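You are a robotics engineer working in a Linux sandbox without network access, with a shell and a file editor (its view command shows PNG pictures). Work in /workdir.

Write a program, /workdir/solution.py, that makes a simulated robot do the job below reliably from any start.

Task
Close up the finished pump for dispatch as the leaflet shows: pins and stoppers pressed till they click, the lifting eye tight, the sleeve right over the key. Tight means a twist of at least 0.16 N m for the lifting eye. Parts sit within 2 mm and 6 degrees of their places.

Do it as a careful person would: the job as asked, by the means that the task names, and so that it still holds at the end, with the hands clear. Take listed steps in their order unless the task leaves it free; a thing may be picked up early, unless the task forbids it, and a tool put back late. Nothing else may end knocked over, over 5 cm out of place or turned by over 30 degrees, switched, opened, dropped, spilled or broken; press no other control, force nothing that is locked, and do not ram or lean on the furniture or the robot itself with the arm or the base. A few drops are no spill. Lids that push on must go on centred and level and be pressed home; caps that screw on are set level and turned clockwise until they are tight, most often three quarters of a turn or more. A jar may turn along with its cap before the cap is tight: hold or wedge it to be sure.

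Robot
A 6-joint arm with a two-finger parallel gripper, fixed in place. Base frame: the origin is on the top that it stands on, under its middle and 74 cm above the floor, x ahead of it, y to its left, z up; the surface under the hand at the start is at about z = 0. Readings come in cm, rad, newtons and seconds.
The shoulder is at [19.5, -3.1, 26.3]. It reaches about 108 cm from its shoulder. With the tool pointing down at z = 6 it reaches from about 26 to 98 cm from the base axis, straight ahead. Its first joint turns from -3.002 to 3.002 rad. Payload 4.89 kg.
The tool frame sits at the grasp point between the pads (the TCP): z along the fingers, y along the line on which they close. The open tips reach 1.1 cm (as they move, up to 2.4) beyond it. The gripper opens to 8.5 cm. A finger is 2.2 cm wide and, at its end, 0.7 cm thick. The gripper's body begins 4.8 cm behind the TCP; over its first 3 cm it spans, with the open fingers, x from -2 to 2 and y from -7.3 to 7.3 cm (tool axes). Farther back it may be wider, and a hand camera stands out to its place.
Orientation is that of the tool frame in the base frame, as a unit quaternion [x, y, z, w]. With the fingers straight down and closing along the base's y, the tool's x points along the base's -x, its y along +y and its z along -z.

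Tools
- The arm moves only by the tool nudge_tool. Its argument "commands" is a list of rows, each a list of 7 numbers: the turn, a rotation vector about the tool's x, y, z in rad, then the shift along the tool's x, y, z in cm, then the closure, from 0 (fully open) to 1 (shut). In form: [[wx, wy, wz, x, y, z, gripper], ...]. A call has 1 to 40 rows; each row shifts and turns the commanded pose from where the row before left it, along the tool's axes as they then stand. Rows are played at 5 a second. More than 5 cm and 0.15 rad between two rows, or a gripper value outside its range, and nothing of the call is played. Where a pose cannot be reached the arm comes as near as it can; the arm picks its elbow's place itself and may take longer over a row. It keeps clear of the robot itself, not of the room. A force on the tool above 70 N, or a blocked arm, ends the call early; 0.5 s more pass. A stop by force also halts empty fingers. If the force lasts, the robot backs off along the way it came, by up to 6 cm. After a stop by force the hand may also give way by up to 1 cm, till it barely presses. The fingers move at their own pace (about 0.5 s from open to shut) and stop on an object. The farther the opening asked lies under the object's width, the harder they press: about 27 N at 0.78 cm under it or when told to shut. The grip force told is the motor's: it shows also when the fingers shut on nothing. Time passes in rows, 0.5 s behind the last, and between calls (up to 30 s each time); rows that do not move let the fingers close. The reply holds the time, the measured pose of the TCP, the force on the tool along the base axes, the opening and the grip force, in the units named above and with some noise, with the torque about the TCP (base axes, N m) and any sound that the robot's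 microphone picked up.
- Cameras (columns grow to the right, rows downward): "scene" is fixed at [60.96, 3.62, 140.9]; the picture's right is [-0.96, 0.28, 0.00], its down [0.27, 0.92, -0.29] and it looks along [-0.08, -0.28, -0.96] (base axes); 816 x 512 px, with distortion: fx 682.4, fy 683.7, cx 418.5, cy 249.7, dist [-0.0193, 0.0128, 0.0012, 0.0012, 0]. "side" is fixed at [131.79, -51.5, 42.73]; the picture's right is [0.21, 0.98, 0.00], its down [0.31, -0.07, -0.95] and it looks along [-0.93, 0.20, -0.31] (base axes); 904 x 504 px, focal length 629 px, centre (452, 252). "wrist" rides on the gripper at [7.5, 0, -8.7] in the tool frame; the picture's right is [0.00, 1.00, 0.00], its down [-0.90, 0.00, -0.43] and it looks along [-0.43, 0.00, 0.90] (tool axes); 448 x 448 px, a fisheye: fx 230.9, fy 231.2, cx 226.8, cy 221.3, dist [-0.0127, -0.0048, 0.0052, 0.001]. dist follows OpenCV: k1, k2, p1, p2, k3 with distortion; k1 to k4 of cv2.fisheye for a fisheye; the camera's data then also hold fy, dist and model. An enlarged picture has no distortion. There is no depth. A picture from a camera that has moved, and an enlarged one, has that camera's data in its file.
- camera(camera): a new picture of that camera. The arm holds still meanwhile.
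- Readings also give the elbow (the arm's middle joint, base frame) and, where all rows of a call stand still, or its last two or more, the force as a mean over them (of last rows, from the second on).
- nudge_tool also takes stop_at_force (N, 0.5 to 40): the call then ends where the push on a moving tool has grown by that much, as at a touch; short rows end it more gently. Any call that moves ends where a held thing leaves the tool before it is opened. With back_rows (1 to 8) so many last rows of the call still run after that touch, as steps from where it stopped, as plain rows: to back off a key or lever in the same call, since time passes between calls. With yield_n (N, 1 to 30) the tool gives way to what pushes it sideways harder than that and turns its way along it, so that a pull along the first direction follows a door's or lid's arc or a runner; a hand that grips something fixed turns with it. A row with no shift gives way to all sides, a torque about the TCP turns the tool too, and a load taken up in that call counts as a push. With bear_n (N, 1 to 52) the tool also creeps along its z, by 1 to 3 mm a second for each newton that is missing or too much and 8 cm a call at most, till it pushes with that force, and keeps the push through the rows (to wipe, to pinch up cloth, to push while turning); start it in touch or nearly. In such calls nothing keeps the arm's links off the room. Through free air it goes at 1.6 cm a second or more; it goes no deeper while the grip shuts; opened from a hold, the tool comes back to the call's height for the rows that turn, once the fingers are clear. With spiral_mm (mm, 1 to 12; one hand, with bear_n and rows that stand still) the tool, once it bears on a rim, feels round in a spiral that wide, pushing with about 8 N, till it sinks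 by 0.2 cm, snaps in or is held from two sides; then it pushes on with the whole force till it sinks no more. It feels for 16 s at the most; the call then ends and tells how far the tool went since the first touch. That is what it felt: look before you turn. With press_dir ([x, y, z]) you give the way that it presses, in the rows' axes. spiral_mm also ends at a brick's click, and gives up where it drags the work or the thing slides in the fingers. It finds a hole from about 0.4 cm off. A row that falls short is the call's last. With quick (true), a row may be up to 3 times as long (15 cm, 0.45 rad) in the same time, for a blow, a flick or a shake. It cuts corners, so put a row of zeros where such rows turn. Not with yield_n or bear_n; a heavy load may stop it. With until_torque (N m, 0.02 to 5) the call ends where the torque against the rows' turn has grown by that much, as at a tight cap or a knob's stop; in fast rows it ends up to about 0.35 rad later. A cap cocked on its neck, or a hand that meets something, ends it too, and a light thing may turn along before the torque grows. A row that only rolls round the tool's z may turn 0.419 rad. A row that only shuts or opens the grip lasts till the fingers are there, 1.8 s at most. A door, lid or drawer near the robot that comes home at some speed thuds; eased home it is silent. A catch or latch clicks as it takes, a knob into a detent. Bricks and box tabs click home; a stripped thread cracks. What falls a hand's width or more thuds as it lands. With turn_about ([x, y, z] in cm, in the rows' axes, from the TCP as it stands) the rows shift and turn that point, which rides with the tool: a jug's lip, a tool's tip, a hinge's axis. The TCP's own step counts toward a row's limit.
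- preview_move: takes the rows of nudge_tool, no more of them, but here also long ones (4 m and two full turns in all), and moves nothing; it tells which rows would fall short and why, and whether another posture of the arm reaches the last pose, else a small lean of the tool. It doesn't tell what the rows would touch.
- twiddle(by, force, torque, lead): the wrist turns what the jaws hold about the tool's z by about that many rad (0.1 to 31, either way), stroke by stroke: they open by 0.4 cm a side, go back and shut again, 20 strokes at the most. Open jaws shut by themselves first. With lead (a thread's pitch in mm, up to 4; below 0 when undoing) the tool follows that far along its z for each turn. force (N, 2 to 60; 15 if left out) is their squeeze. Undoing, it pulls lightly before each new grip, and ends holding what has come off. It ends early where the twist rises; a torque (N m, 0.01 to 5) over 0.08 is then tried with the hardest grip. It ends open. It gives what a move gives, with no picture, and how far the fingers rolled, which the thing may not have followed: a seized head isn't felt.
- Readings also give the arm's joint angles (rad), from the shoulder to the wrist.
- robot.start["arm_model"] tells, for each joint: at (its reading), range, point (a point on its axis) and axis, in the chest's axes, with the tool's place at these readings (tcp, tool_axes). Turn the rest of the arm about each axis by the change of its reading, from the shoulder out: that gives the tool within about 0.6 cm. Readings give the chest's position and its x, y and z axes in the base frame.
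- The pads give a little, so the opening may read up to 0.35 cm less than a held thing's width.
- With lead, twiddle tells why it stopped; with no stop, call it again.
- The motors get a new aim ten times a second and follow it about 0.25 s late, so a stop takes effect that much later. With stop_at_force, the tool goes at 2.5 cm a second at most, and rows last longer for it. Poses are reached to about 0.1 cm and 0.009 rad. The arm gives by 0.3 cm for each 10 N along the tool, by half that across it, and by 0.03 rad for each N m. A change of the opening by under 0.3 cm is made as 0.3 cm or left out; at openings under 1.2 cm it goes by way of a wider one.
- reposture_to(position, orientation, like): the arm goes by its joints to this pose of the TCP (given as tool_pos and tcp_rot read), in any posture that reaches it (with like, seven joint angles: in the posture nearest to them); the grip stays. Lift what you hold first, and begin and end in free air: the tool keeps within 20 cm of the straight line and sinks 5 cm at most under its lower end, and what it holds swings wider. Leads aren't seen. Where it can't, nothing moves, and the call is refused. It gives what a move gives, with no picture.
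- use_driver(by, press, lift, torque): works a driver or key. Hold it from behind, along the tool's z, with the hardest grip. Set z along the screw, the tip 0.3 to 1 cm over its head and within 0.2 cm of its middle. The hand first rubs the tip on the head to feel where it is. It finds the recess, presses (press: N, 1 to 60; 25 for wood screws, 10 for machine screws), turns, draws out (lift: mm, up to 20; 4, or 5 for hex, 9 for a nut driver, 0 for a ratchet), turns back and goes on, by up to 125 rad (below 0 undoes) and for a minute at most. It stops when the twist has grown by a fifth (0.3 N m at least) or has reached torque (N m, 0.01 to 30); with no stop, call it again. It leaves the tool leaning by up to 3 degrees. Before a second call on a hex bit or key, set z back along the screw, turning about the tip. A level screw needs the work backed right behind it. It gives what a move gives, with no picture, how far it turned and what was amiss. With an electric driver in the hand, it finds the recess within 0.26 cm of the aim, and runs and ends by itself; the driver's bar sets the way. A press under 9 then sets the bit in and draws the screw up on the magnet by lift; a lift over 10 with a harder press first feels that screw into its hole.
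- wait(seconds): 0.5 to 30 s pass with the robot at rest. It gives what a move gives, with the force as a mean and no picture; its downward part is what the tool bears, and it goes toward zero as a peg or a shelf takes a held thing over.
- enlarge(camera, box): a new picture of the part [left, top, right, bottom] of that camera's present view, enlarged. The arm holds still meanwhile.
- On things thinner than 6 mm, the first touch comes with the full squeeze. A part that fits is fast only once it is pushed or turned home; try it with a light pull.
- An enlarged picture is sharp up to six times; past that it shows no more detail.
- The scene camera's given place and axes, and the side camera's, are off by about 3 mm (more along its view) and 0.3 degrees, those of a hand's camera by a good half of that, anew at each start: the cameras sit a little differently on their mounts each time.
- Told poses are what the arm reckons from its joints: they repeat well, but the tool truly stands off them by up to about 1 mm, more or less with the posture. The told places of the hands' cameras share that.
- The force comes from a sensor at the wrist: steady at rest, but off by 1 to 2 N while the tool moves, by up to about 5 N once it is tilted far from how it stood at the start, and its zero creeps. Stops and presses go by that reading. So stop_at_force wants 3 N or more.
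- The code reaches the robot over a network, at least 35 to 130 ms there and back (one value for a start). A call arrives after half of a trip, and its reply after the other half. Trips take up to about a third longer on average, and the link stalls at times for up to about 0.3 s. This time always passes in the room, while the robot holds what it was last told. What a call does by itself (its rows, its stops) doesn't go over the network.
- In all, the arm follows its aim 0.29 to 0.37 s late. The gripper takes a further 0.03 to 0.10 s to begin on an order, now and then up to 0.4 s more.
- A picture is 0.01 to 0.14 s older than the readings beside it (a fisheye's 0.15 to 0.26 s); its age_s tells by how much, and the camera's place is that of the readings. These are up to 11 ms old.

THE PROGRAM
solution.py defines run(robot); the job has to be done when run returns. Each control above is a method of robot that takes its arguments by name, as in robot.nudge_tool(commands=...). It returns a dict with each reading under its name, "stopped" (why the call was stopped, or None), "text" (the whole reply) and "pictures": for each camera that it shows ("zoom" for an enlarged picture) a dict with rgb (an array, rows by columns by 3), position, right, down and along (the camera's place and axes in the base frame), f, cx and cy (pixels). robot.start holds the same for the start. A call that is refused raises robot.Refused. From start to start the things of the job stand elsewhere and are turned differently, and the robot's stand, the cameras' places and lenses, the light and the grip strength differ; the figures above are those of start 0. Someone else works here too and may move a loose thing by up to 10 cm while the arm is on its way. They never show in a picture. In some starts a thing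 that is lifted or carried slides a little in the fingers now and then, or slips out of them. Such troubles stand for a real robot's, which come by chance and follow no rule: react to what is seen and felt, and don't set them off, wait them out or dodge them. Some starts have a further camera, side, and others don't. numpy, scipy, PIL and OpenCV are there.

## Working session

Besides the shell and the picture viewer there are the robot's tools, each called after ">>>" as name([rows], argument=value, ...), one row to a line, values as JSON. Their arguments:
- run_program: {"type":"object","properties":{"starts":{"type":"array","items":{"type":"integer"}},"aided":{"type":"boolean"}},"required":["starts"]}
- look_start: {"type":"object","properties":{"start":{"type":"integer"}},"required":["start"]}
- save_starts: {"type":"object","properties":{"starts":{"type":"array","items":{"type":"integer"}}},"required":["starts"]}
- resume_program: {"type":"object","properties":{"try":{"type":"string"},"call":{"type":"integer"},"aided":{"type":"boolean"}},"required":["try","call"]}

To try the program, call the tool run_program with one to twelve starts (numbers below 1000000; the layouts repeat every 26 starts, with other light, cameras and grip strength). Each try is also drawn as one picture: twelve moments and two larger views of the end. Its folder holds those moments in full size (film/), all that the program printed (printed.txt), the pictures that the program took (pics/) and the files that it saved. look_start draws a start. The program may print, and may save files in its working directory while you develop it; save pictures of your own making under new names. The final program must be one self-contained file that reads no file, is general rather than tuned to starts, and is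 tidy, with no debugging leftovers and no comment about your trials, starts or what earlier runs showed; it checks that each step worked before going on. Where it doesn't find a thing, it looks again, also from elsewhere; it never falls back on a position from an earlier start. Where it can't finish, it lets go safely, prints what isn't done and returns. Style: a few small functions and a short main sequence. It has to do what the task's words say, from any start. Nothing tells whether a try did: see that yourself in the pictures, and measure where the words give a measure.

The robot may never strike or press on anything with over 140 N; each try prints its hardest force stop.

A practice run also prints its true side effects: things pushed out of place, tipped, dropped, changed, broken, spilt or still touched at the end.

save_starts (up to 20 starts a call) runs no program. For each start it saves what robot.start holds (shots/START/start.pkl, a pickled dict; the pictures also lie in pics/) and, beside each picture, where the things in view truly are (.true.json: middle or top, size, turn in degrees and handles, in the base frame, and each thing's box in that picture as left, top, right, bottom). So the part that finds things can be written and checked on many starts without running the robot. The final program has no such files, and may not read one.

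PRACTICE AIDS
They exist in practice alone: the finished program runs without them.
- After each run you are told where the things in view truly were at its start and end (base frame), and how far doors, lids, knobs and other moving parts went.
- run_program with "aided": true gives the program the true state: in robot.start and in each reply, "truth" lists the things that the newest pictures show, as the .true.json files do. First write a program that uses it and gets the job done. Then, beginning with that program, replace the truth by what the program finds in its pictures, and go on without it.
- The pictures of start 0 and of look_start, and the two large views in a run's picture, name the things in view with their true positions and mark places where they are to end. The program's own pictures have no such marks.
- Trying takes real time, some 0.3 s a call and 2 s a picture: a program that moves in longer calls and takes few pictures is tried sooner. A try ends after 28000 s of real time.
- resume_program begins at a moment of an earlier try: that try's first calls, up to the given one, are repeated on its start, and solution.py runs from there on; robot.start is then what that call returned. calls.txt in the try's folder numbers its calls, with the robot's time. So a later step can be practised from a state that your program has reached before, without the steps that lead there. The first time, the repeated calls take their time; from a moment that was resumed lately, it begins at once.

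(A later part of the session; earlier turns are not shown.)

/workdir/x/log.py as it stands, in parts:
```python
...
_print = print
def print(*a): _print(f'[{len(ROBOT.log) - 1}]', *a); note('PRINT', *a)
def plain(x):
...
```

>>> run_program(starts=[0,7,3,12])

```text
start 0: the program ran to its end; ended at 2014 s after 820 calls; force stops 0; side effects: none; picture: runs/024_start0/film.png
truly, at the start (base frame, cm): large port seal middle [59.2, -38.2, 1.7], turned 134.0 degrees; large port cover middle [59.0, -59.5, 1.5], turned -29.0 degrees; small port seal middle [54.8, -33.6, 1.7], turned 134.0 degrees; small port cover middle [70.4, -52.3, 1.5], turned -124.0 degrees; shaft key middle [51.4, -30.0, 1.9], turned 134.0 degrees; shaft sleeve middle [69.7, -63.5, 2.5], turned 92.0 degrees; push pin middle [33.2, -15.5, 1.9], turned 120.0 degrees; push pin middle [44.4, -22.5, 0.7], turned 177.0 degrees; push pin middle [29.3, -9.0, 1.9], turned 120.0 degrees; push pin middle [30.3, -25.6, 0.7], turned -105.0 degrees; push pin middle [24.1, -24.1, 0.7], turned -118.0 degrees; push pin middle [25.9, -11.0, 1.9], turned 120.0 degrees; dust stopper middle [20.9, -42.5, 1.1], turned 18.0 degrees; dust stopper middle [28.0, -29.0, 1.1], turned -142.0 degrees; lifting eye middle [21.8, -1.8, 0.9], turned 16.0 degrees; leaflet middle [23.4, -65.5, 13.3], turned 139.0 degrees
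truly, at the end (base frame, cm): large port seal middle [37.0, -37.6, 12.9], turned -136.0 degrees; large port cover middle [37.0, -37.7, 13.9], turned -45.0 degrees; small port seal middle [45.5, -46.2, 12.9], turned 59.0 degrees; small port cover middle [45.4, -46.2, 13.9], turned -46.0 degrees; shaft key middle [51.4, -52.1, 7.8], turned 135.0 degrees; shaft sleeve middle [51.3, -52.0, 6.1], turned 135.0 degrees; push pin middle [40.7, -36.5, 13.5], turned 93.0 degrees; push pin middle [33.2, -38.9, 13.5], turned -179.0 degrees; push pin middle [35.8, -41.4, 13.5], turned 75.0 degrees; push pin middle [47.5, -44.1, 13.5], turned -17.0 degrees; push pin middle [43.4, -48.2, 13.5], turned -145.0 degrees; push pin middle [38.2, -33.9, 13.5], turned 121.0 degrees; dust stopper middle [33.9, -31.7, 13.4], turned 76.0 degrees; dust stopper middle [31.0, -34.7, 13.4], turned 37.0 degrees; lifting eye middle [41.5, -42.2, 14.7], turned -19.0 degrees
[50] large seal: the fingers missed the large seal
[305] pin: the fingers missed the pin
[332] pin: the fingers missed the pin
[391] pin: the pin does not sit right
[410] pin: no pin is to be had
[528] eye: the fingers missed the eye
[549] eye: the fingers missed the eye
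[692] key: the key does not sit right
[787] key: no key is to be had
[820] The pump is closed up.
calls 821 cpu 546

start 7: the program crashed; ended at 1245 s after 548 calls; force stops 0; side effects: dp sleeve is still touched; picture: runs/024_start7/film.png
truly, at the start (base frame, cm): large port seal middle [46.3, -15.4, 1.7], turned -11.0 degrees; large port cover middle [30.5, -13.1, 1.5], turned 153.0 degrees; small port seal middle [52.6, -16.6, 1.7], turned -11.0 degrees; small port cover middle [55.0, 11.5, 1.5], turned -101.0 degrees; shaft key middle [57.5, -17.6, 1.9], turned -11.0 degrees; shaft sleeve middle [33.4, 6.5, 2.5], turned -98.0 degrees; push pin middle [63.6, -14.1, 0.7], turned 84.0 degrees; push pin middle [80.4, -20.8, 1.9], turned 1.0 degrees; push pin middle [84.2, -20.7, 1.9], turned 1.0 degrees; push pin middle [79.9, -9.9, 0.7], turned 128.0 degrees; push pin middle [69.0, -21.2, 0.7], turned -75.0 degrees; push pin middle [77.5, -0.7, 0.7], turned 131.0 degrees; dust stopper middle [71.4, 5.1, 1.1], turned 33.0 degrees; dust stopper middle [84.3, -0.3, 1.1], turned 3.0 degrees; lifting eye middle [88.0, -18.7, 3.6], turned 91.0 degrees; seal rest middle [51.4, -16.4, 0.7], turned -11.0 degrees
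truly, at the end (base frame, cm): large port seal middle [62.2, -4.5, 12.9], turned -79.0 degrees; large port cover middle [62.2, -4.5, 13.9], turned -180.0 degrees; small port seal middle [50.2, -4.5, 12.9], turned 87.0 degrees; small port cover middle [50.2, -4.5, 13.9], turned 0.0 degrees; shaft key middle [66.6, -18.2, 0.5], turned -28.0 degrees; shaft sleeve middle [40.4, -4.6, 5.6], turned -1.0 degrees; push pin middle [50.2, -1.6, 13.5], turned -1.0 degrees; push pin middle [60.4, -8.0, 13.5], turned 60.0 degrees; push pin middle [60.4, -1.0, 13.5], turned -75.0 degrees; push pin middle [64.0, -1.0, 13.5], turned -31.0 degrees; push pin middle [64.0, -8.0, 13.5], turned -74.0 degrees; push pin middle [50.2, -7.4, 13.5], turned -75.0 degrees; dust stopper middle [68.6, -2.4, 13.4], turned 139.0 degrees; dust stopper middle [68.6, -6.6, 13.4], turned 47.0 degrees; lifting eye middle [55.8, -4.5, 14.7], turned -171.0 degrees; seal rest middle [51.4, -16.4, 0.7], turned -11.0 degrees
[450] key: the key has slid too far in the fingers
[485] sleeve: the sleeve does not sit right
[500] sleeve: the arm was stopped: out of reach
[537] sleeve: the sleeve does not sit right
[548] sleeve: the arm was stopped: out of reach
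[548] sleeve: there is no clear way
[548] sleeve: there is no clear way
[548] sleeve: there is no clear way
[548] sleeve: there is no clear way
[548] there is no clear way
[548] Not fitted: sleeve
Traceback (most recent call last):
  File "solution.py", line 1701, in run
    pickle.dump((ROBOT.log, NOTES), open('log.pkl', 'wb')); open('notes.txt', 'w').write('\n'.join(LINES) + '\n'); _print('calls', len(ROBOT.log), 'cpu', round(time.process_time() - t0))
    ~~~~~~~~~~~^^^^^^^^^^^^^^^^^^^^^^^^^^^^^^^^^^^^^^^^^^^
_pickle.PicklingError: Can't pickle <class '<run_path>.Setback'>: import of module '<run_path>' failed

start 3: the program ran to its end; ended at 847 s after 462 calls; force stops 0; side effects: none; picture: runs/024_start3/film.png
truly, at the start (base frame, cm): large port seal middle [46.4, -9.4, 1.7], turned 9.0 degrees; large port cover middle [31.5, 3.1, 1.5], turned 89.0 degrees; small port seal middle [52.7, -8.3, 1.7], turned 9.0 degrees; small port cover middle [49.8, 17.4, 1.5], turned 71.0 degrees; shaft key middle [57.7, -7.5, 1.9], turned 9.0 degrees; shaft sleeve middle [34.4, -7.8, 2.5], turned 160.0 degrees; push pin middle [72.4, -9.5, 0.7], turned -50.0 degrees; push pin middle [73.8, -3.2, 0.7], turned 56.0 degrees; push pin middle [99.2, -6.9, 0.7], turned 177.0 degrees; push pin middle [87.9, 10.4, 0.7], turned -163.0 degrees; push pin middle [81.2, 3.8, 0.7], turned 125.0 degrees; push pin middle [90.4, -2.5, 1.9], turned 0.0 degrees; dust stopper middle [78.7, 15.8, 1.1], turned 143.0 degrees; dust stopper middle [83.6, 8.0, 1.1], turned 71.0 degrees; lifting eye middle [97.6, 3.7, 0.9], turned -31.0 degrees; seal rest middle [51.5, -8.5, 0.7], turned 9.0 degrees
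truly, at the end (base frame, cm): large port seal middle [67.2, 5.5, 12.9], turned 101.0 degrees; large port cover middle [67.2, 5.5, 13.9], turned 0.0 degrees; small port seal middle [55.3, 5.5, 12.9], turned 102.0 degrees; small port cover middle [49.0, 16.3, 1.6], turned -13.0 degrees; shaft key middle [57.8, -7.5, 1.9], turned 9.0 degrees; shaft sleeve middle [34.4, -7.8, 2.5], turned 160.0 degrees; push pin middle [72.4, -9.5, 0.7], turned -50.0 degrees; push pin middle [73.8, -3.2, 0.7], turned 56.0 degrees; push pin middle [99.2, -6.9, 0.7], turned 177.0 degrees; push pin middle [87.9, 10.4, 0.7], turned -163.0 degrees; push pin middle [81.2, 3.8, 0.7], turned 125.0 degrees; push pin middle [90.4, -2.5, 1.9], turned 0.0 degrees; dust stopper middle [78.7, 15.8, 1.1], turned 143.0 degrees; dust stopper middle [83.6, 8.0, 1.1], turned 71.0 degrees; lifting eye middle [97.6, 3.7, 0.9], turned -31.0 degrees; leaflet middle [62.7, 39.0, 13.3], turned 21.0 degrees
[110] small cover: the arm was stopped: stopped in row 10: the held thing left the tool; the commanded pose is now the measured one
[227] small cover: no small cover is to be had
[344] small cover: no small cover is to be had
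[462] too many surveys
calls 463 cpu 225

start 12: the program ran to its end; ended at 1065 s after 470 calls; force stops 0; side effects: none; picture: runs/024_start12/film.png
truly, at the start (base frame, cm): large port seal middle [66.6, 1.7, 1.7], turned -174.0 degrees; large port cover middle [95.0, -1.4, 1.5], turned -136.0 degrees; small port seal middle [60.2, 1.1, 1.7], turned -174.0 degrees; small port cover middle [83.1, -7.1, 1.5], turned 25.0 degrees; shaft key middle [55.2, 0.6, 1.9], turned -174.0 degrees; shaft sleeve middle [84.0, -20.1, 2.5], turned 47.0 degrees; push pin middle [48.4, 1.1, 0.7], turned 119.0 degrees; push pin middle [43.9, 1.1, 0.7], turned -45.0 degrees; push pin middle [37.2, 6.9, 0.7], turned 135.0 degrees; push pin middle [39.1, -10.6, 0.7], turned -57.0 degrees; push pin middle [33.4, -2.5, 1.9], turned -180.0 degrees; push pin middle [31.2, -16.1, 0.7], turned 54.0 degrees; dust stopper middle [38.6, -19.5, 1.1], turned 47.0 degrees; dust stopper middle [33.9, -8.1, 1.1], turned -129.0 degrees; lifting eye middle [25.8, -0.5, 3.6], turned -90.0 degrees; leaflet middle [60.2, -45.7, 13.3], turned 160.0 degrees
truly, at the end (base frame, cm): large port seal middle [52.8, -10.4, 12.9], turned 55.0 degrees; large port cover middle [52.8, -10.5, 13.9], turned -180.0 degrees; small port seal middle [64.8, -10.4, 12.9], turned -93.0 degrees; small port cover middle [64.8, -10.5, 13.9], turned 0.0 degrees; shaft key middle [73.2, -10.5, 7.8], turned 179.0 degrees; shaft sleeve middle [73.1, -10.5, 6.1], turned -180.0 degrees; push pin middle [54.6, -14.0, 13.5], turned -61.0 degrees; push pin middle [64.8, -13.4, 13.5], turned -75.0 degrees; push pin middle [51.0, -7.0, 13.5], turned -105.0 degrees; push pin middle [64.8,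 -7.6, 13.5], turned 135.0 degrees; push pin middle [54.6, -7.0, 13.5], turned 166.0 degrees; push pin middle [51.0, -14.0, 13.5], turned -120.0 degrees; dust stopper middle [46.4, -8.4, 13.4], turned 92.0 degrees; dust stopper middle [46.4, -12.6, 13.4], turned -130.0 degrees; lifting eye middle [59.2, -10.5, 14.7], turned -112.0 degrees
[470] The pump is closed up.
calls 471 cpu 81
```

```bash
cd /workdir; cut -c1-230 runs/024_start0/notes.txt | grep -v 'confirm' | sed -n 1,200p
```

```text
[3] leaflet 0.61 [ 23.55 -66.03   0.  ]
[15] pump [ 42.05 -42.73  -0.01] [ 0.01 -0.07  0.19]
[42] SURVEY 27 lacks [] 50
[42] STATE 0 large seal 50
[42] PLAN large seal 1.13 True [ 59.31 -38.32   1.64] width 4.8 tilts [0. 0.]
[45] hover large seal 0.94 [-0.1   0.12  0.  ]
[48] gripped 3.48 0.4 4.8 [-0.    0.02 -0.08] True
[50] PRINT large seal: the fingers missed the large seal
[54] examine large seal 0.03 0.20773363
[54] examine large seal 0.03 0.20773363
[80] SURVEY 26 lacks [] 86
[80] PLAN large seal 1.25 True [ 59.31 -38.33   1.64] width 4.8 tilts [0. 0.]
[83] hover large seal 0.92 [-0.07  0.12  0.  ]
[87] gripped 3.45 1.7 4.8 [ 0.06 -0.   -0.16] True
[91] hand large seal 0.7 [0.03 0.02 0.  ] [ 0. -0.  0.] slid 0.75 [-0.46  0.03  0.69] [-0.   -0.29 -0.  ] 1.1
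[91] pump [0.   0.01 0.04]
[94] in [ 0.06 -0.01  0.93] 0.93 [ 0.1 -0.2  0.2] False 0 0.7
[94] in [ 0.06 -0.01  0.93] 0.93 [ 0.1 -0.2  0.2] False 0 0.7
[100] examine large seal 0.04 0.0032026768
[100] examine large seal 0.04 0.0032026768
[100] STATE 1 small seal 88
[100] PLAN small seal 1.82 True [ 54.9  -33.63   1.64] width 3.4 tilts [30. 30.]
[103] hover small seal 0.94 [-0.08  0.1   0.  ]
[107] gripped 2.52 1.9 3.4 [-0.   -0.01 -0.01] True
[110] hand small seal 0.88 [ 0.06 -0.01  0.01] [0. 0. 0.] slid 0.91 [-0.25 -0.02  0.6 ] [ 0.   -0.3   0.01] 2.2
[110] pump [ 0.03 -0.04  0.06]
[113] in [0.02 0.01 1.01] 0.98 [ 0.5 -0.3  0.9] False 0 2.0
[113] in [0.02 0.01 1.01] 0.98 [ 0.5 -0.3  0.9] False 0 2.0
[119] examine small seal 0.03 0.012045741
[119] examine small seal 0.03 0.012045741
[119] STATE 2 large cover 89
[119] PLAN large cover 0.32 True [ 59.07 -59.68   1.45] width 2 tilts [0. 0.]
[122] hover large cover 0.97 [0.02 0.18 0.  ]
[126] gripped 1.92 21.2 2 [-0.03  0.02 -0.03] True
[129] hand large cover 0.83 [-0.   -0.01 -0.02] [ 0.   -0.   -0.01] slid 0.82 [ 0.01 -0.01 -0.05] [ 0.   -0.   -0.01] 21.1
[129] pump [ 0.02 -0.    0.01]
[132] in [ 0.03 -0.04 -0.02] 0 [-0.7  1.6  5.6] False 0 21.6
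[132] in [ 0.03 -0.04 -0.02] 0 [-0.7  1.6  5.6] False 0 21.6
[133] in [ 0.02 -0.01 -0.02] 0 [-1.01  0.78  7.41] False 0 21.1
[139] examine large cover 0.91 0.97 [0.91 0.91 0.41] [-0.01  0.02  0.01] [ 0. -0. -0.]
[139] examine large cover 0.91 0.86 [0.91 0.91 0.41] [-0.01  0.02  0.01] [ 0. -0. -0.]
[139] STATE 3 small cover 90
[139] PLAN small cover 0.32 True [ 70.49 -52.53   1.45] width 2 tilts [0. 0.]
[142] hover small cover 0.96 [-0.07  0.23  0.  ]
[146] gripped 2.01 24.3 2 [ 0.05  0.05 -0.01] True
[149] hand small cover 0.78 [-0.02 -0.05 -0.02] [ 0. -0.  0.] slid 0.78 [ 0.02 -0.05 -0.1 ] [-0.  0.  0.] 23.7
[149] pump [0.   0.02 0.01]
[152] in [-0.02 -0.01  0.  ] 0 [-2.  -1.1  7. ] False 0 24.0
[152] in [-0.02 -0.01  0.  ] 0 [-2.  -1.1  7. ] False 0 24.0
[153] in [-0.02 -0.    0.  ] 0 [-0.36  0.73  7.41] False 0 23.9
[159] examine small cover 0.87 0.94 [0.87 0.87 0.5 ] [ 0.05 -0.01  0.06] [ 0.01 -0.01  0.01]
[159] examine small cover 0.87 0.79 [0.87 0.87 0.5 ] [ 0.05 -0.01  0.06] [ 0.01 -0.01  0.01]
[159] STATE 4 pin 92
[159] PLAN pin 0.54 True [ 33.27 -15.42   1.9 ] width 1.4 tilts [15. 15.]
[162] hover pin 0.86 [-0.1  -0.12  0.  ]
[166] gripped 1.41 24.0 1.4 [ 0.05 -0.04 -0.  ] True
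[169] hand pin 0.44 [-0.05 -0.03 -0.  ] [-0.01 -0.   -0.01] slid 0.48 [ 0.25 -0.02 -0.47] [-0.01 -0.01 -0.01] 23.6
[169] pump [-0.02  0.02  0.03]
[172] in [-0.01 -0.02  0.42] 0 [ 0.9 -1.8  0.7] True 0 24.2
[172] in [-0.01 -0.02  0.42] 0 [ 0.9 -1.8  0.7] True 0 24.2
[173] in [ 0.02 -0.02  0.39] 0 [ 0.38 -0.31  9.23] False 0 23.9
[180] press 0.01 [-0.9  0.5  2.2] True 1 0.0
[185] examine pin 0.75 0.9 [0.75 0.51 0.42 0.4 ] [-0.01  0.    0.03] [-0.  0.  0.]
[185] examine pin 0.75 0.6 [0.75 0.51 0.42 0.4 ] [-0.01  0.    0.03] [-0.  0.  0.]
[185] STATE 5 pin 95
[185] PLAN pin 0.86 True [29.43 -8.84  1.9 ] width 1.4 tilts [30. 30.]
[188] hover pin 0.85 [-0.07 -0.13 -0.  ]
[192] gripped 1.41 23.9 1.4 [0.04 0.02 0.06] True
[195] hand pin 0.67 [ 0.01 -0.02 -0.  ] [-0. -0.  0.] slid 0.55 [ 0.4  -0.01 -0.44] [ 0.   -0.12  0.  ] 24.4
[195] pump [-0.02 -0.02  0.03]
[197] in [-0.03  0.05  0.45] 0 [ 0.2 -0.8  2.7] True 1 24.3
[197] in [-0.03  0.05  0.45] 0 [ 0.2 -0.8  2.7] True 1 24.3
[198] in [-0.02  0.05  0.45] 0 [0.03 0.13 8.83] False 1 23.9
[205] press 0.03 [-1.2  0.6  1.6] True 2 0.0
[210] examine pin 0.82 0.82 [0.82 0.41 0.28 0.24] [-0.03 -0.01  0.04] [-0.01 -0.01  0.  ]
[210] examine pin 0.82 0.81 [0.82 0.41 0.28 0.24] [-0.03 -0.01  0.04] [-0.01 -0.01  0.  ]
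[210] STATE 6 pin 98
[210] PLAN pin 0.95 True [ 25.96 -10.86   1.9 ] width 1.4 tilts [30. 30.]
[213] hover pin 0.91 [-0.06 -0.17  0.  ]
[217] gripped 1.41 23.7 1.4 [-0.05 -0.02 -0.01] True
[220] hand pin 0.71 [ 0.04 -0.02 -0.  ] [-0.    0.01 -0.  ] slid 0.51 [ 0.43 -0.03 -0.44] [-0.   -0.13 -0.  ] 23.8
[220] pump [0.02 0.01 0.03]
[223] in [-0.02  0.02  0.44] 0 [-0.6 -0.6  2.5] True 2 24.0
[223] in [-0.02  0.02  0.44] 0 [-0.6 -0.6  2.5] True 2 24.0
[224] in [-0.01  0.03  0.44] 0 [-1.27  0.2   8.92] False 2 24.5
[230] press 0.0 [-1.5  0.3  1.6] True 3 0.0
[235] examine pin 0.86 0.91 [0.86 0.86 0.35 0.32] [0.   0.   0.04] [ 0.   -0.01  0.  ]
[235] examine pin 0.86 0.81 [0.86 0.86 0.35 0.32] [0.   0.   0.04] [ 0.   -0.01  0.  ]
[235] STATE 7 pin 100
[235] PLAN pin 2.74 True [ 44.51 -22.5    0.7 ] width 1.4 tilts [15. 75.]
[238] hover pin 0.59 [-0.09 -0.02  0.  ]
[242] gripped 1.35 20.2 1.4 [-0.03  0.05 -0.07] True
[245] hand pin 0.8 [-0.07  0.01 -0.01] [ 0.   -0.    0.01] slid 0.81 [ 0.13  0.01 -0.33] [ 0.   -0.01  0.01] 19.4
[245] pump [-0.04  0.01  0.  ]
[247] in [ 0.06 -0.03  0.54] 0.64 [ 1.4 -0.8  6.5] False 3 19.6
[247] in [ 0.06 -0.03  0.54] 0.64 [ 1.4 -0.8  6.5] False 3 19.6
[247] in [ 0.06 -0.03  0.54] 0.64 [ 1.4 -0.8  6.5] False 3 19.6
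[254] press 0.0 [-0.1  0.   1.7] True 4 0.0
[259] examine pin 0.79 0.79 [0.79 0.47 0.31 0.24] [-0.01 -0.    0.04] [-0.01 -0.01 -0.  ]
[259] examine pin 0.79 0.8 [0.79 0.47 0.31 0.24] [-0.01 -0.    0.04] [-0.01 -0.01 -0.  ]
[259] STATE 8 pin 103
[259] PLAN pin 6.71 True [ 30.36 -25.52   0.7 ] width 1.4 tilts [15. 75.]
[262] hover pin 0.7 [-0.03 -0.07  0.  ]
[266] gripped 1.35 19.5 1.4 [ 0.05 -0.01  0.13] True
[269] hand pin 0.73 [0.09 0.04 0.  ] [-0. -0. -0.] slid 0.66 [-0.51  0.04  0.67] [ 0.   -0.24 -0.02] 19.3
[269] pump [-0. -0. -0.]
[272] in [-0.01  0.01  0.65] 0.7 [ 3.  -1.9  7.5] False 4 19.6
[272] in [-0.01  0.01  0.65] 0.7 [ 3.  -1.9  7.5] False 4 19.6
[272] in [-0.01  0.01  0.65] 0.7 [ 3.  -1.9  7.5] False 4 19.6
[279] press 0.01 [-0.8 -0.2  1.7] True 5 0.0
[284] examine pin 0.81 0.82 [0.81 0.49 0.49 0.24] [0.03 0.02 0.06] [-0.   -0.01  0.  ]
[284] examine pin 0.81 0.8 [0.81 0.49 0.49 0.24] [0.03 0.02 0.06] [-0.   -0.01  0.  ]
[284] STATE 9 pin 104
[284] PLAN pin 7.48 False [ 24.15 -24.02   0.7 ] width 1.4 tilts [15. 15.]
[287] hover pin 0.78 [-0.01 -0.11  0.  ]
[291] gripped 1.35 18.8 1.4 [-0.02  0.05  0.03] True
[297] PLAN pin 3.83 True [ 61.84 -51.23   0.7 ] width 1.4 tilts [30. 60.]
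[300] hover pin 0.62 [ 0.03 -0.03  0.  ]
[303] gripped 2.28 0.1 1.4 [-0.19  0.16 -0.25] False
[305] PRINT pin: the fingers missed the pin
[309] examine pin 0.07 0.13 [0.04 0.06 0.04 0.07] [-0.31 -0.69  1.39] [-0.01  0.03  0.  ]
[309] examine pin 0.07 0.02 [0.04 0.06 0.04 0.07] [-0.31 -0.69  1.39] [-0.01  0.03  0.  ]
[324] SURVEY 15 lacks [] 135
[324] PLAN pin 4.62 True [ 61.91 -51.39   0.7 ] width 1.4 tilts [30. 60.]
[327] hover pin 0.84 [-0.02  0.16  0.  ]
[330] gripped 2.28 0.1 1.4 [ 0.26 -0.01 -0.25] False
[332] PRINT pin: the fingers missed the pin
[336] examine pin 0.06 0.21 [-0.02  0.06 -0.05 -0.02] [0.5  0.67 0.57] [ 0.01 -0.   -0.  ]
[336] examine pin 0.06 -0.08 [-0.02  0.06 -0.05 -0.02] [0.5  0.67 0.57] [ 0.01 -0.   -0.  ]
[351] SURVEY 15 lacks [] 159
[351] PLAN pin 7.02 False [ 61.92 -51.39   0.7 ] width 2.85 tilts [0. 0.]
[354] hover pin 0.85 [-0.04  0.17  0.  ]
[358] gripped 2.79 21.2 2.85 [-0.03  0.01 -0.06] True
[364] PLAN pin 3.41 True [ 42.05 -25.76   0.7 ] width 1.4 tilts [53. 37.]
[368] hover pin 0.68 [ 0.05 -0.01 -0.  ]
[372] gripped 1.35 19.1 1.4 [ 0.05 -0.04  0.  ] True
[375] hand pin 0.65 [ 0.09 -0.02  0.  ] [ 0.  0. -0.] SLID 0.79 [-0.42 -0.01  0.68] [-0.    0.12 -0.  ] 18.9
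[375] pump [ 0.   -0.04 -0.  ]
[378] in [-0.04 -0.08  1.41] 0.56 [-0.9 -1.7  3.4] True 5 19.3
[379] SPIRAL  [0.0, 0.0, 1.0]]
stopped in row 3: it sank and bears again, or is held from two sides; the commanded pose is now the measured one
[379] in [-0.5  -0.34  0.67] 0.56 [-1.5  -1.44  8.65] True 5 19.2
[379] in [-0.5  -0.34  0.67] 0.56 [-1.5  -1.44  8.65] True 5 19.2
[380] HEARD heard: thud
[386] press -1.2 [-0.9  0.5  2.5] False 5 0.0
[391] examine pin 0.12 0.08 [-0.08  0.12 -0.1  -0.1 ] [-0.1   0.64  0.47] [-0.02 -0.01 -0.  ]
[391] examine pin 0.12 0.16 [-0.08  0.12 -0.1  -0.1 ] [-0.1   0.64  0.47] [-0.02 -0.01 -0.  ]
[391] PRINT pin: the pin does not sit right
[395] examine pin 0.04 0.1 [ 0.03  0.01 -0.01  0.04] [-0.72  0.36  1.35] [-0.03  0.01 -0.  ]
[395] examine pin 0.04 -0.01 [ 0.03  0.01 -0.01  0.04] [-0.72  0.36  1.35] [-0.03  0.01 -0.  ]
[410] SURVEY 15 lacks [] 193
[410] PRINT pin: no pin is to be had
[414] examine pin 0.05 0.12 [-0.07  0.05 -0.09 -0.1 ] [-0.07  0.66  0.49] [-0.01  0.01 -0.  ]
[414] examine pin 0.05 -0.02 [-0.07  0.05 -0.09 -0.1 ] [-0.07  0.66  0.49] [-0.01  0.01 -0.  ]
[429] SURVEY 15 lacks [] 221
[429] PLAN pin 5.81 False [ 35.34 -54.19   0.7 ] width 1.4 tilts [0. 0.]
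[432] hover pin 0.66 [0.07 0.06 0.  ]
[436] gripped 1.35 19.6 1.4 [-0.03 -0.03 -0.03] True
[442] PLAN pin 2.5 True [ 42.05 -25.76   0.7 ] width 1.4 tilts [60. 30.]
[445] hover pin 0.76 [ 0.05 -0.17  0.  ]
[448] gripped 1.35 19.8 1.4 [-0.02 -0.02 -0.02] True
[451] hand pin 0.62 [ 0.1  -0.    0.01] [-0.  0.  0.] slid 0.7 [-0.43 -0.01  0.74] [-0.    0.11  0.01] 19.5
[451] pump [-0.02 -0.03 -0.01]
[454] in [-0.07  0.01  1.52] 0.75 [-0.9 -0.6  1.4] True 5 19.5
[455] SPIRAL  [0.0, 0.0, 1.0]]
stopped in row 3: it sank and bears again, or is held from two sides; the commanded pose is now the measured one
[455] in [0.04 0.02 0.52] 0.75 [-0.93  0.42  6.76] True 5 20.1
[455] in [0.04 0.02 0.52] 0.75 [-0.93  0.42  6.76] True 5 20.1
[462] press 0.01 [-1.1  1.2  1.7] True 6 0.0
[467] examine pin 0.81 0.81 [0.81 0.46 0.4  0.27] [-0.   -0.05  0.07] [-0.01  0.01 -0.  ]
[467] examine pin 0.81 0.81 [0.81 0.46 0.4  0.27] [-0.   -0.05  0.07] [-0.01  0.01 -0.  ]
[467] STATE 10 stopper 226
[467] PLAN stopper 0.37 True [ 20.85 -42.45   1.1 ] width 1.96 tilts [0. 0.]
[470] hover stopper 0.9 [ 0.13 -0.05  0.  ]
[474] gripped 1.92 21.4 1.96 [-0.   -0.01  0.07] True
[477] hand stopper 0.6 [-0.04 -0.03  0.  ] [ 0. -0.  0.] slid 0.67 [-0.06 -0.04  0.05] [ 0.   -0.04  0.  ] 20.9
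[477] pump [ 0.   -0.02  0.02]
[480] in [-0.    0.04  0.67] 0 [ 0.1  0.4 -0.5] True 6 21.2
[481] SPIRAL  [0.0, 0.0, 1.0]]
stopped in row 3: it sank and bears again, or is held from two sides; the commanded pose is now the measured one
[481] in [-0.03  0.09  0.14] 0 [ 1.43 -0.2   6.22] True 6 21.4
[482] in [-0.03  0.1   0.11] 0 [-3.11  0.84  9.55] False 6 21.4
[489] press 0.04 [-1.   0.6  1.1] True 7 0.0
[494] examine stopper 0.87 0.9 [0.87 0.52 0.52] [-0.03  0.02  0.08] [-0.   -0.    0.01]
[494] examine stopper 0.87 0.84 [0.87 0.52 0.52] [-0.03  0.02  0.08] [-0.   -0.    0.01]
[494] STATE 11 stopper 228
[494] PLAN stopper 1.44 True [ 28.   -28.94   1.1 ] width 1.96 tilts [15. 15.]
[497] hover stopper 0.88 [ 0.04 -0.04  0.  ]
[501] gripped 1.95 27.1 1.96 [ 0.01  0.03 -0.02] True
[504] hand stopper 0.59 [-0.09  0.05  0.  ] [-0. -0.  0.] slid 0.58 [-0.08  0.05  0.01] [-0.   -0.03  0.  ] 26.7
[504] pump [ 0.01 -0.02  0.01]
[506] in [-0.03 -0.01  0.75] 0 [-0.6  0.6  1. ] True 7 26.5
[507] SPIRAL  [0.0, 0.0, 1.0]]
stopped in row 3: it sank and bears again, or is held from two sides; the commanded pose is now the measured one
[507] in [-0.08 -0.02  0.16] 0 [-1.48  2.15  7.51] True 7 26.5
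[508] in [-0.1  -0.03  0.14] 0 [-0.24  0.91  9.4 ] False 7 26.3
[515] press 0.03 [-1.4  1.1  1.9] True 8 0.0
[520] examine stopper 0.87 0.89 [0.87 0.86 0.55] [-0.01  0.01  0.12] [-0.01  0.   -0.01]
[520] examine stopper 0.87 0.84 [0.87 0.86 0.55] [-0.01  0.01  0.12] [-0.01  0.   -0.01]
[520] STATE 12 eye 230
```

View /workdir/runs/024_start12/film.png

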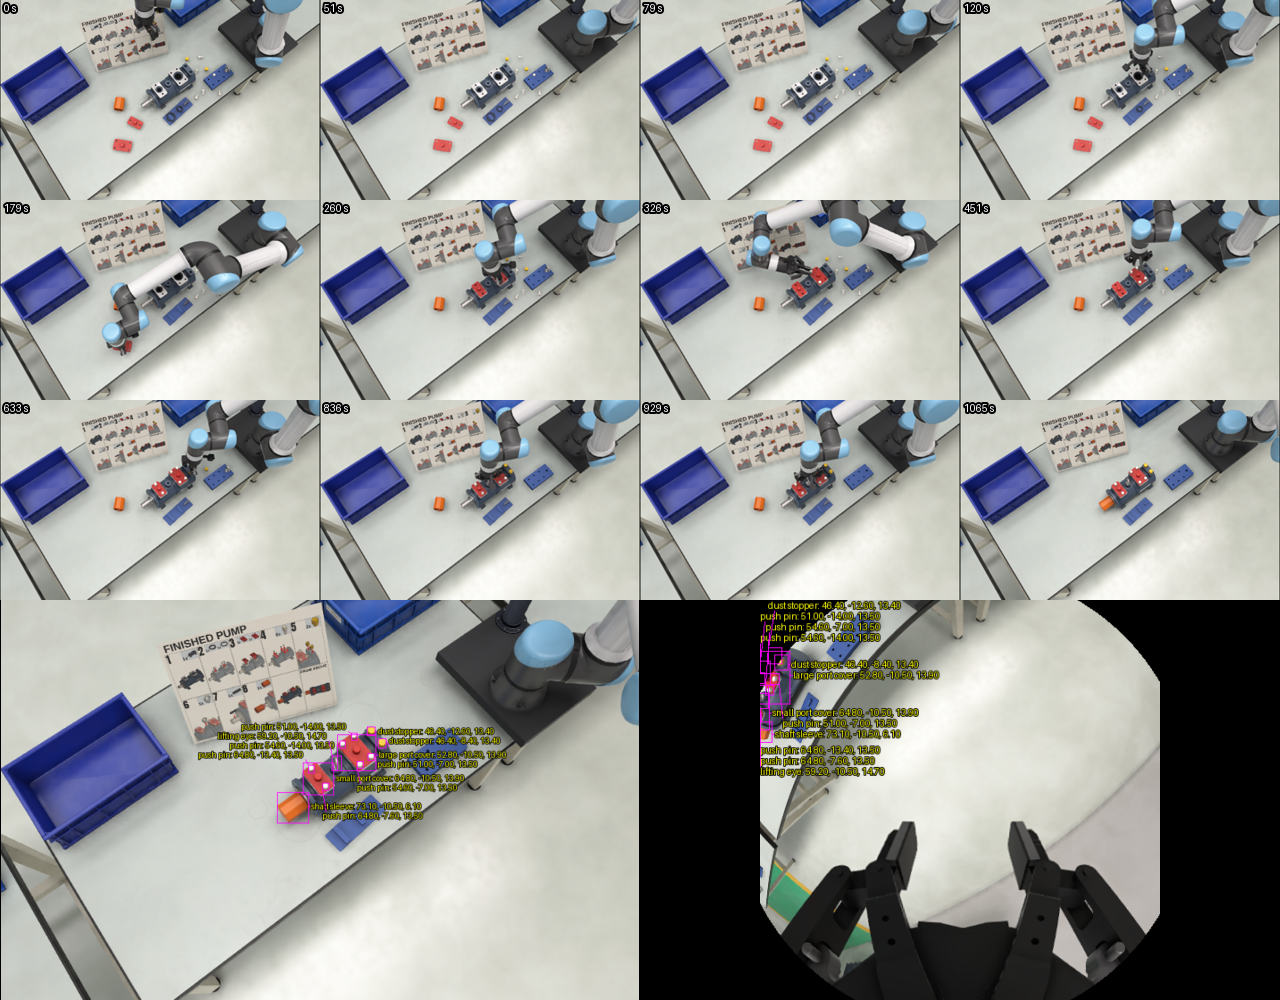

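```bash
cd /workdir; cut -c1-200 runs/024_start0/notes.txt | grep -v 'confirm' | sed -n '201,$p' | grep -v stroke
```

```text
[520] PLAN eye 6.97 False [21.95 -1.72  0.96] width 5.3 tilts [38. 38.]
[523] hover eye 0.58 [-0.07 -0.21 -0.  ]
[526] gripped 6.15 0.1 5.3 [ 0.2   0.06 -0.62] False
[528] PRINT eye: the fingers missed the eye
[532] examine eye 0.04 0.1 [ 0.04 -0.01 -0.04 -0.02] [ 0.18  0.26 -0.01] [0.04 0.04 2.76]
[532] examine eye 0.04 -0.02 [ 0.04 -0.01 -0.04 -0.02] [ 0.18  0.26 -0.01] [0.04 0.04 2.76]
[541] SURVEY 9 lacks [] 248
[541] PLAN eye 8.96 False [21.95 -1.72  0.96] width 5.3 tilts [38. 38.]
[544] hover eye 0.5 [-0.07 -0.19  0.  ]
[547] gripped 6.15 0.0 5.3 [-0.19 -0.05 -0.67] False
[549] PRINT eye: the fingers missed the eye
[553] examine eye 0.04 0.11 [ 0.04 -0.02 -0.04 -0.02] [0.18 0.27 0.01] [0.03 0.   2.76]
[553] examine eye 0.04 -0.03 [ 0.04 -0.02 -0.04 -0.02] [0.18 0.27 0.01] [0.03 0.   2.76]
[562] SURVEY 9 lacks [] 267
[562] PLAN eye 9.03 False [21.95 -1.72  0.96] width 3.8 tilts [45. 45.]
[565] hover eye 0.54 [-0.1  -0.21  0.  ]
[569] gripped 3.57 15.7 3.8 [ 0.05 -0.03 -0.09] True
[575] PLAN eye 2.52 True [ 61.84 -51.23   0.96] width 3.8 tilts [38. 64.]
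[578] hover eye 0.74 [0.06 0.01 0.  ]
[582] gripped 3.75 21.2 3.8 [0.03 0.08 0.01] True
[585] hand eye 0.45 [-0.08 -0.02 -0.01] [ 0. -0. -0.] slid 0.53 [-0.   -0.02  0.89] [ 0.    0.32 -0.  ] 21.0
[585] pump [-0.03 -0.03  0.01]
[588] in [-0.01 -0.01  0.92] 0.8 [-1.1 -1.1  3. ] True 8 21.2
[588] in [-0.01 -0.01  0.92] 0.8 [-1.1 -1.1  3. ] True 8 21.2
[594] examine eye 0.64 0.6 [0.23 0.32 0.64 0.33] [-0.02 -0.01  0.92] [0.   0.   1.94]
[594] examine eye 0.64 0.68 [0.23 0.32 0.64 0.33] [-0.02 -0.01  0.92] [0.   0.   1.94]
[673] examine eye 0.64 0.57 [0.64 0.51 0.2  0.09] [-0.01 -0.    0.02] [0.   0.   2.03]
[673] examine eye 0.64 0.7 [0.64 0.51 0.2  0.09] [-0.01 -0.    0.02] [0.   0.   2.03]
[673] STATE 13 key 274
[673] PLAN key 0.33 True [ 51.52 -30.     1.85] width 1 tilts [0. 0.]
[676] hover key 0.73 [-0.14 -0.04  0.  ]
[679] gripped 0.99 18.0 1 [ 0.03 -0.03 -0.09] True
[682] hand key 0.59 [ 0.1  -0.03  0.  ] [-0.    0.   -0.01] SLID 0.87 [-0.05 -0.05  0.85] [ 0.01 -0.44 -0.01] 17.7
[682] pump [0.06 0.01 0.02]
[685] in [-0.02  0.06 -0.01] 0 [-1.8 -1.2  7.6] False 8 17.5
[685] in [-0.02  0.06 -0.01] 0 [-1.8 -1.2  7.6] False 8 17.5
[686] in [-0.04  0.05 -0.04] 0 [-1.28 -0.84  9.34] False 8 17.9
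[692] examine key 0.51 0.76 [0.51 0.47] [0.   0.07 0.04] [-0.02 -0.01 -0.01]
[692] examine key 0.51 0.27 [0.51 0.47] [0.   0.07 0.04] [-0.02 -0.01 -0.01]
[692] PRINT key: the key does not sit right
[696] examine key 0.53 0.8 [0.53 0.44] [-0.04 -0.04  0.07] [ 0. -0.  0.]
[696] examine key 0.53 0.26 [0.53 0.44] [-0.04 -0.04  0.07] [ 0. -0.  0.]
[787] SURVEY 91 lacks [] 542
[787] PRINT key: no key is to be had
[791] examine key 0.57 0.81 [0.57 0.41] [-0.07 -0.04  0.01] [0.01 0.   0.01]
[791] examine key 0.57 0.32 [0.57 0.41] [-0.07 -0.04  0.01] [0.01 0.   0.01]
[795] examine key 0.56 0.81 [0.56 0.44] [-0.04 -0.05  0.07] [ 0. -0.  0.]
[795] examine key 0.56 0.3 [0.56 0.44] [-0.04 -0.05  0.07] [ 0. -0.  0.]
[795] STATE 14 sleeve 544
[797] mouth 0.92 0.93 -0.7
[797] PLAN sleeve 1.93 True [ 69.72 -63.47   2.5 ] width 5 tilts [ 0. 45.]
[800] hover sleeve 0.62 [-0.04  0.09  0.  ]
[804] gripped 5.01 26.1 5 [-0.02 -0.03 -0.09] True
[808] hand sleeve 0.77 [-0.09  0.01 -0.03] [-0.   -0.02  0.  ] slid 0.73 [-0.18  0.01  0.04] [ 0.   -0.03  0.  ] 26.2
[808] pump [-0.03  0.02  0.05]
[812] in [ 0.05 -0.02 -0.05] 0 [ 0.1 -0.9  0.4] True 8 26.2
[812] in [ 0.05 -0.02 -0.05] 0 [ 0.1 -0.9  0.4] True 8 26.2
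[813] in [ 0.04 -0.01 -0.06] 0 [ 4.82 -5.86 -0.89] False 8 26.7
[819] examine sleeve 0.85 0.86 [ 0.82  0.85  0.37  0.2   0.12  0.08  0.08  0.04 -0.01 -0.04 -0.03] [-0.05 -0.01  0.18] [ 0.   -0.01 -0.02]
[819] examine sleeve 0.85 0.83 [ 0.82  0.85  0.37  0.2   0.12  0.08  0.08  0.04 -0.01 -0.04 -0.03] [-0.05 -0.01  0.18] [ 0.   -0.01 -0.02]
[820] PRINT The pump is closed up.
```

```bash
cd /workdir; cut -c1-200 runs/024_start3/notes.txt | sed -n '/STATE 3/,$p' | head -60; ls runs/024_start7 runs/024_start7/pics | head -20; sed -n '440,460p' runs/024_start7/calls.txt | cut -c1-200
```

```text
[101] STATE 3 small cover 63
[101] PLAN small cover 0.34 True [49.93 17.36  1.45] width 2 tilts [0. 0.]
[104] hover small cover 0.93 [-0.07  0.04  0.  ]
[108] gripped 1.99 35.6 2 [ 0.01  0.   -0.02] True
[110] HEARD stopped in row 10: the held thing left the tool; the commanded pose is now the measured on
[110] PRINT small cover: the arm was stopped: stopped in row 10: the held thing left the tool; the commanded pose is now the measured one
[114] examine small cover 0.39 0.63 [0.38 0.39 0.36] [-0.1   0.26  0.39] [ 0.01 -0.    0.  ]
[114] examine small cover 0.39 0.15 [0.38 0.39 0.36] [-0.1   0.26  0.39] [ 0.01 -0.    0.  ]
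[117] confirm rest 0.87 [51.8  -8.49  0.67]
[118] confirm rack 0.93 [88.5  -4.46  1.05]
[119] confirm sleeve 0.92 [34.69 -7.82  2.5 ]
[121] confirm key 0.76 [57.83 -7.48  1.85]
[123] confirm eye 0.52 [97.71  3.67  0.96]
[124] confirm pin 0.93 [90.47 -2.43  1.9 ]
[125] confirm pin 0.63 [73.91 -3.15  0.7 ]
[126] confirm pin 0.72 [81.25  3.81  0.7 ]
[127] confirm pin 0.52 [99.28 -6.82  0.7 ]
[128] confirm pin 0.19 [81.22  4.36  0.7 ]
[130] confirm stopper 0.92 [78.7  15.83  1.1 ]
[131] confirm stopper 0.92 [83.7  8.   1.1]
[132] confirm pin 0.13 [82.49 -6.36  1.9 ]
[133] confirm pin 0.13 [90.42 -6.01  1.9 ]
[134] confirm pin 0.22 [82.54 -2.1   1.9 ]
[135] confirm pin 0.68 [72.48 -9.45  0.7 ]
[136] confirm pin 0.61 [87.96 10.48  0.7 ]
[157] confirm small cover 0.5 [48.44 16.38  1.45]
[160] confirm small cover 0.51 [48.45 16.38  1.45]
[180] confirm small cover 0.51 [48.45 16.38  1.45]
[185] confirm small cover 0.51 [48.45 16.38  1.45]
[227] SURVEY 113 lacks ['small cover'] 119
[227] PRINT small cover: no small cover is to be had
[231] examine small cover 0.43 0.75 [0.39 0.41 0.43] [0.   0.47 0.77] [ 0.02 -0.    0.  ]
[231] examine small cover 0.43 0.11 [0.39 0.41 0.43] [0.   0.47 0.77] [ 0.02 -0.    0.  ]
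[234] confirm rest 0.87 [51.8  -8.49  0.67]
[235] confirm rack 0.93 [88.5  -4.46  1.05]
[236] confirm sleeve 0.93 [34.69 -7.8   2.5 ]
[238] confirm key 0.76 [57.82 -7.49  1.85]
[240] confirm eye 0.57 [97.48  3.68  0.96]
[241] confirm pin 0.93 [90.46 -2.44  1.9 ]
[242] confirm pin 0.62 [73.91 -3.14  0.7 ]
[243] confirm pin 0.7 [81.19  3.9   0.7 ]
[244] confirm pin 0.58 [99.29 -6.84  0.7 ]
[245] confirm pin 0.19 [81.24  4.39  0.7 ]
[247] confirm stopper 0.92 [78.7  15.83  1.1 ]
[248] confirm stopper 0.92 [83.69  8.01  1.1 ]
[249] confirm pin 0.13 [82.5  -2.44  1.9 ]
[250] confirm pin 0.1 [90.39 -5.98  1.9 ]
[251] confirm pin 0.11 [82.95 -6.04  1.9 ]
[252] confirm pin 0.12 [86.28 -2.45  1.9 ]
[253] confirm pin 0.7 [72.48 -9.45  0.7 ]
[254] confirm pin 0.61 [87.95 10.5   0.7 ]
[271] confirm small cover 0.49 [48.73 16.35  1.45]
[276] confirm small cover 0.47 [48.44 16.37  1.45]
[302] confirm small cover 0.5 [48.47 16.37  1.45]
[344] SURVEY 113 lacks ['small cover'] 172
[344] PRINT small cover: no small cover is to be had
[348] examine small cover 0.43 0.75 [0.39 0.42 0.43] [0.01 0.46 0.74] [ 0.02 -0.01  0.  ]
[348] examine small cover 0.43 0.11 [0.39 0.42 0.43] [0.01 0.46 0.74] [ 0.02 -0.01  0.  ]
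[351] confirm rest 0.87 [51.8  -8.49  0.67]
[352] confirm rack 0.94 [88.5  -4.46  1.05]
runs/024_start7:
calls.txt
film
film.png
log.pkl
pics
printed.txt
solution.py

runs/024_start7/pics:
000_scene.json
000_scene.png
000_side.json
000_side.png
000_wrist.json
000_wrist.png
001_zoom.json
001_zoom.png
004_zoom.json
004_zoom.png
440 982.0 s enlarge
441 984.2 s nudge_tool
442 989.9 s nudge_tool
443 990.0 s enlarge
444 991.5 s nudge_tool
445 992.6 s nudge_tool
446 995.3 s nudge_tool
447 996.4 s nudge_tool
448 997.5 s nudge_tool
449 1002.0 s nudge_tool
450 1002.1 s enlarge
451 1007.2 s nudge_tool
452 1008.3 s nudge_tool
453 1010.8 s nudge_tool
454 1011.9 s nudge_tool
455 1013.2 s nudge_tool
456 1017.2 s nudge_tool
457 1017.3 s enlarge
458 1022.9 s nudge_tool
459 1023.0 s enlarge
460 1025.0 s nudge_tool
```

```bash
cd /workdir; export OPENBLAS_NUM_THREADS=1; sed -i "s/def print(\*a): _print(f'\[{len(ROBOT.log) - 1}\]', \*a); note('PRINT', \*a)/def print(*a): _print(f'[{len(ROBOT.log) - 1}]', *a); note('PRINT', *map(str, a))/" x/log.py; grep -n "def print" x/log.py; cat vw.py; cat dev.py; python vw.py 024 0 'hand key,examine key,375,451,hover eye,hand eye' 4 400
```

```text
22:def print(*a): _print(f'[{len(ROBOT.log) - 1}]', *a); note('PRINT', *map(str, a))
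"""vw.py RUN START 'tags or call numbers' [cols] [size] : overlays of the logged pictures -> v/a.png"""
from dev import *
def pictures(r,s):
    L,N=getlog(r,s); N=unplain(N); M=E=pose(); F=[]
    for i,a,k in N:
        if 'mount' in k: M,E=k['mount'],k['scene']
        if 'state' in k: M,E=k['state']['arm']['mount_error'],k['state']['arm']['scene_error']; F=k['state']['bench']['fitted']
        if 'pump' in k: k['fitted']=[f.at(k['pump']@f.pose) for f in F] if isinstance(k['pump'],np.ndarray) else []
        if 'camera' in k:
            i=[j for j in range(i,0,-1) if L[j][0]=='enlarge'][k['back']//2]
            yield i,a,k,Picture(shot_of(L[i]),k['camera'],[fingers(k['screens'],k['w'])])
        elif 'thing' in k and L[i][0]=='enlarge':
            sh=shot_of(L[i]); wrist=L[i][1]['camera']=='wrist'
            p=Picture(sh,campose(sh)@M if wrist else E@campose(sh),[fingers(k['tool'],k['w'])] if 'tool' in k else [])
            yield i,a,k,p
if __name__=='__main__':
    want=sys.argv[3].split(','); size=int(sys.argv[5]) if len(sys.argv)>5 else 448; ims=[]
    for s in sys.argv[2].split(','):
      for i,a,k,p in pictures(sys.argv[1],s):
        if any(w==str(i) or (not w.isdigit() and ' '.join(str(x) for x in a[:2]).startswith(w)) for w in want):
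            T=[k['thing']]+([thing('pump',k['pump']),*k['fitted']] if 'pump' in k else []); kk=size/min(p.size)
            im=draw(p,T,T,k=kk); x=(im.shape[1]-size)//2; ims.append(label(im[:size,x:x+size],f'{s}:{i} {a[0]} {a[1] if isinstance(a[1],str) else ""} {[round(float(x),2) for x in a if isinstance(x,float)][:1]}'))
    sheet(ims,int(sys.argv[4]) if len(sys.argv)>4 else 4,'v/a.png')
"""offline helpers: loads the program's modules into one namespace"""
import glob,pickle,json,sys,time
_src=''.join(open(f).read() for f in sorted(glob.glob('/workdir/src/[a-w]_*.py')))
open('/tmp/prog.py','w').write(_src)
exec(compile(_src,'/tmp/prog.py','exec'))
from tools import load,truth,sheet
np.set_printoptions(precision=3,suppress=True,linewidth=170)
def campose(s): return frame(s['right'],s['along'],s['position'])
def undist(s):
    s=dict(s)
    if 'dist' in s:
        K=np.array([[s['f'],0,s['cx']-.5],[0,s['fy'],s['cy']-.5],[0,0,1]]); K2=K.copy(); K2[1,1]=s['f']
        s['rgb']=cv2.undistort(s['rgb'],K,np.array(s['dist']),None,K2)
    return s
def pic(s,mount=np.eye(4)): return Picture(undist(s),campose(s)@mount)
def draw(p,things,screens=(),k=1,box=None):
    im=cv2.resize(p.rgb.astype(np.uint8),None,fx=k,fy=k,interpolation=cv2.INTER_CUBIC)
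    for t in things:
        for m in p.project(outline([t],p,[s for s in screens if s is not t]).mean(1)):
            if np.all(np.abs(m)<5000): cv2.circle(im,tuple(int(v) for v in np.round((m*k-0.5)*16)),12,(0,255,0),-1,cv2.LINE_AA,4)
    if box is not None:
        c=(p.project(things[0].centre)*k).astype(int); im=cv2.getRectSubPix(im,(box,box),(float(c[0]),float(c[1])))
    return im
def label(im,t):
    im=np.ascontiguousarray(im); cv2.putText(im,str(t),(4,14),0,0.45,(255,0,255),1); return im
def thing(n,T): return Thing(n,SHAPES[n],T)
def xyyaw(T): return np.r_[T[:3,3],math.degrees(math.atan2(T[1,0],T[0,0]))]
def oldlog(r): return pickle.load(open(glob.glob(f'/workdir/runs/{int(r):03d}_*/log.pkl')[0],'rb'))
def getlog(r,s):
    L,N=pickle.load(open(f'/workdir/runs/{int(r):03d}_start{s}/log.pkl','rb')); return L,N
def shot_of(entry,key='zoom'):
    s=dict(entry[2]['pictures'][key]); s['rgb']=cv2.imdecode(s.pop('png'),1); return s
def tpose(r): return pose(r['tool_pos'],Rotation.from_quat(r['tcp_rot']).as_rotvec())
def unplain(x):
    if isinstance(x, (list, tuple)) and len(x) >= 3 and isinstance(x[0], str) and x[0] == 'thing':
        shape = Shape(1, plain=[Block(x[3][0], x[3][1], 1, 0, 14)]) if x[1] == 'bin' else seal_shape(x[3][0], x[3][2]) if 'seal' in x[1] and len(x) > 3 else SHAPES.get(x[1])
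        return Thing(x[1], shape, x[2])
    if isinstance(x, (list, tuple)): return [unplain(y) for y in x]
    if isinstance(x, dict): return {k: unplain(v) for k, v in x.items()}
    return x
def note(*a,**k): pass
```

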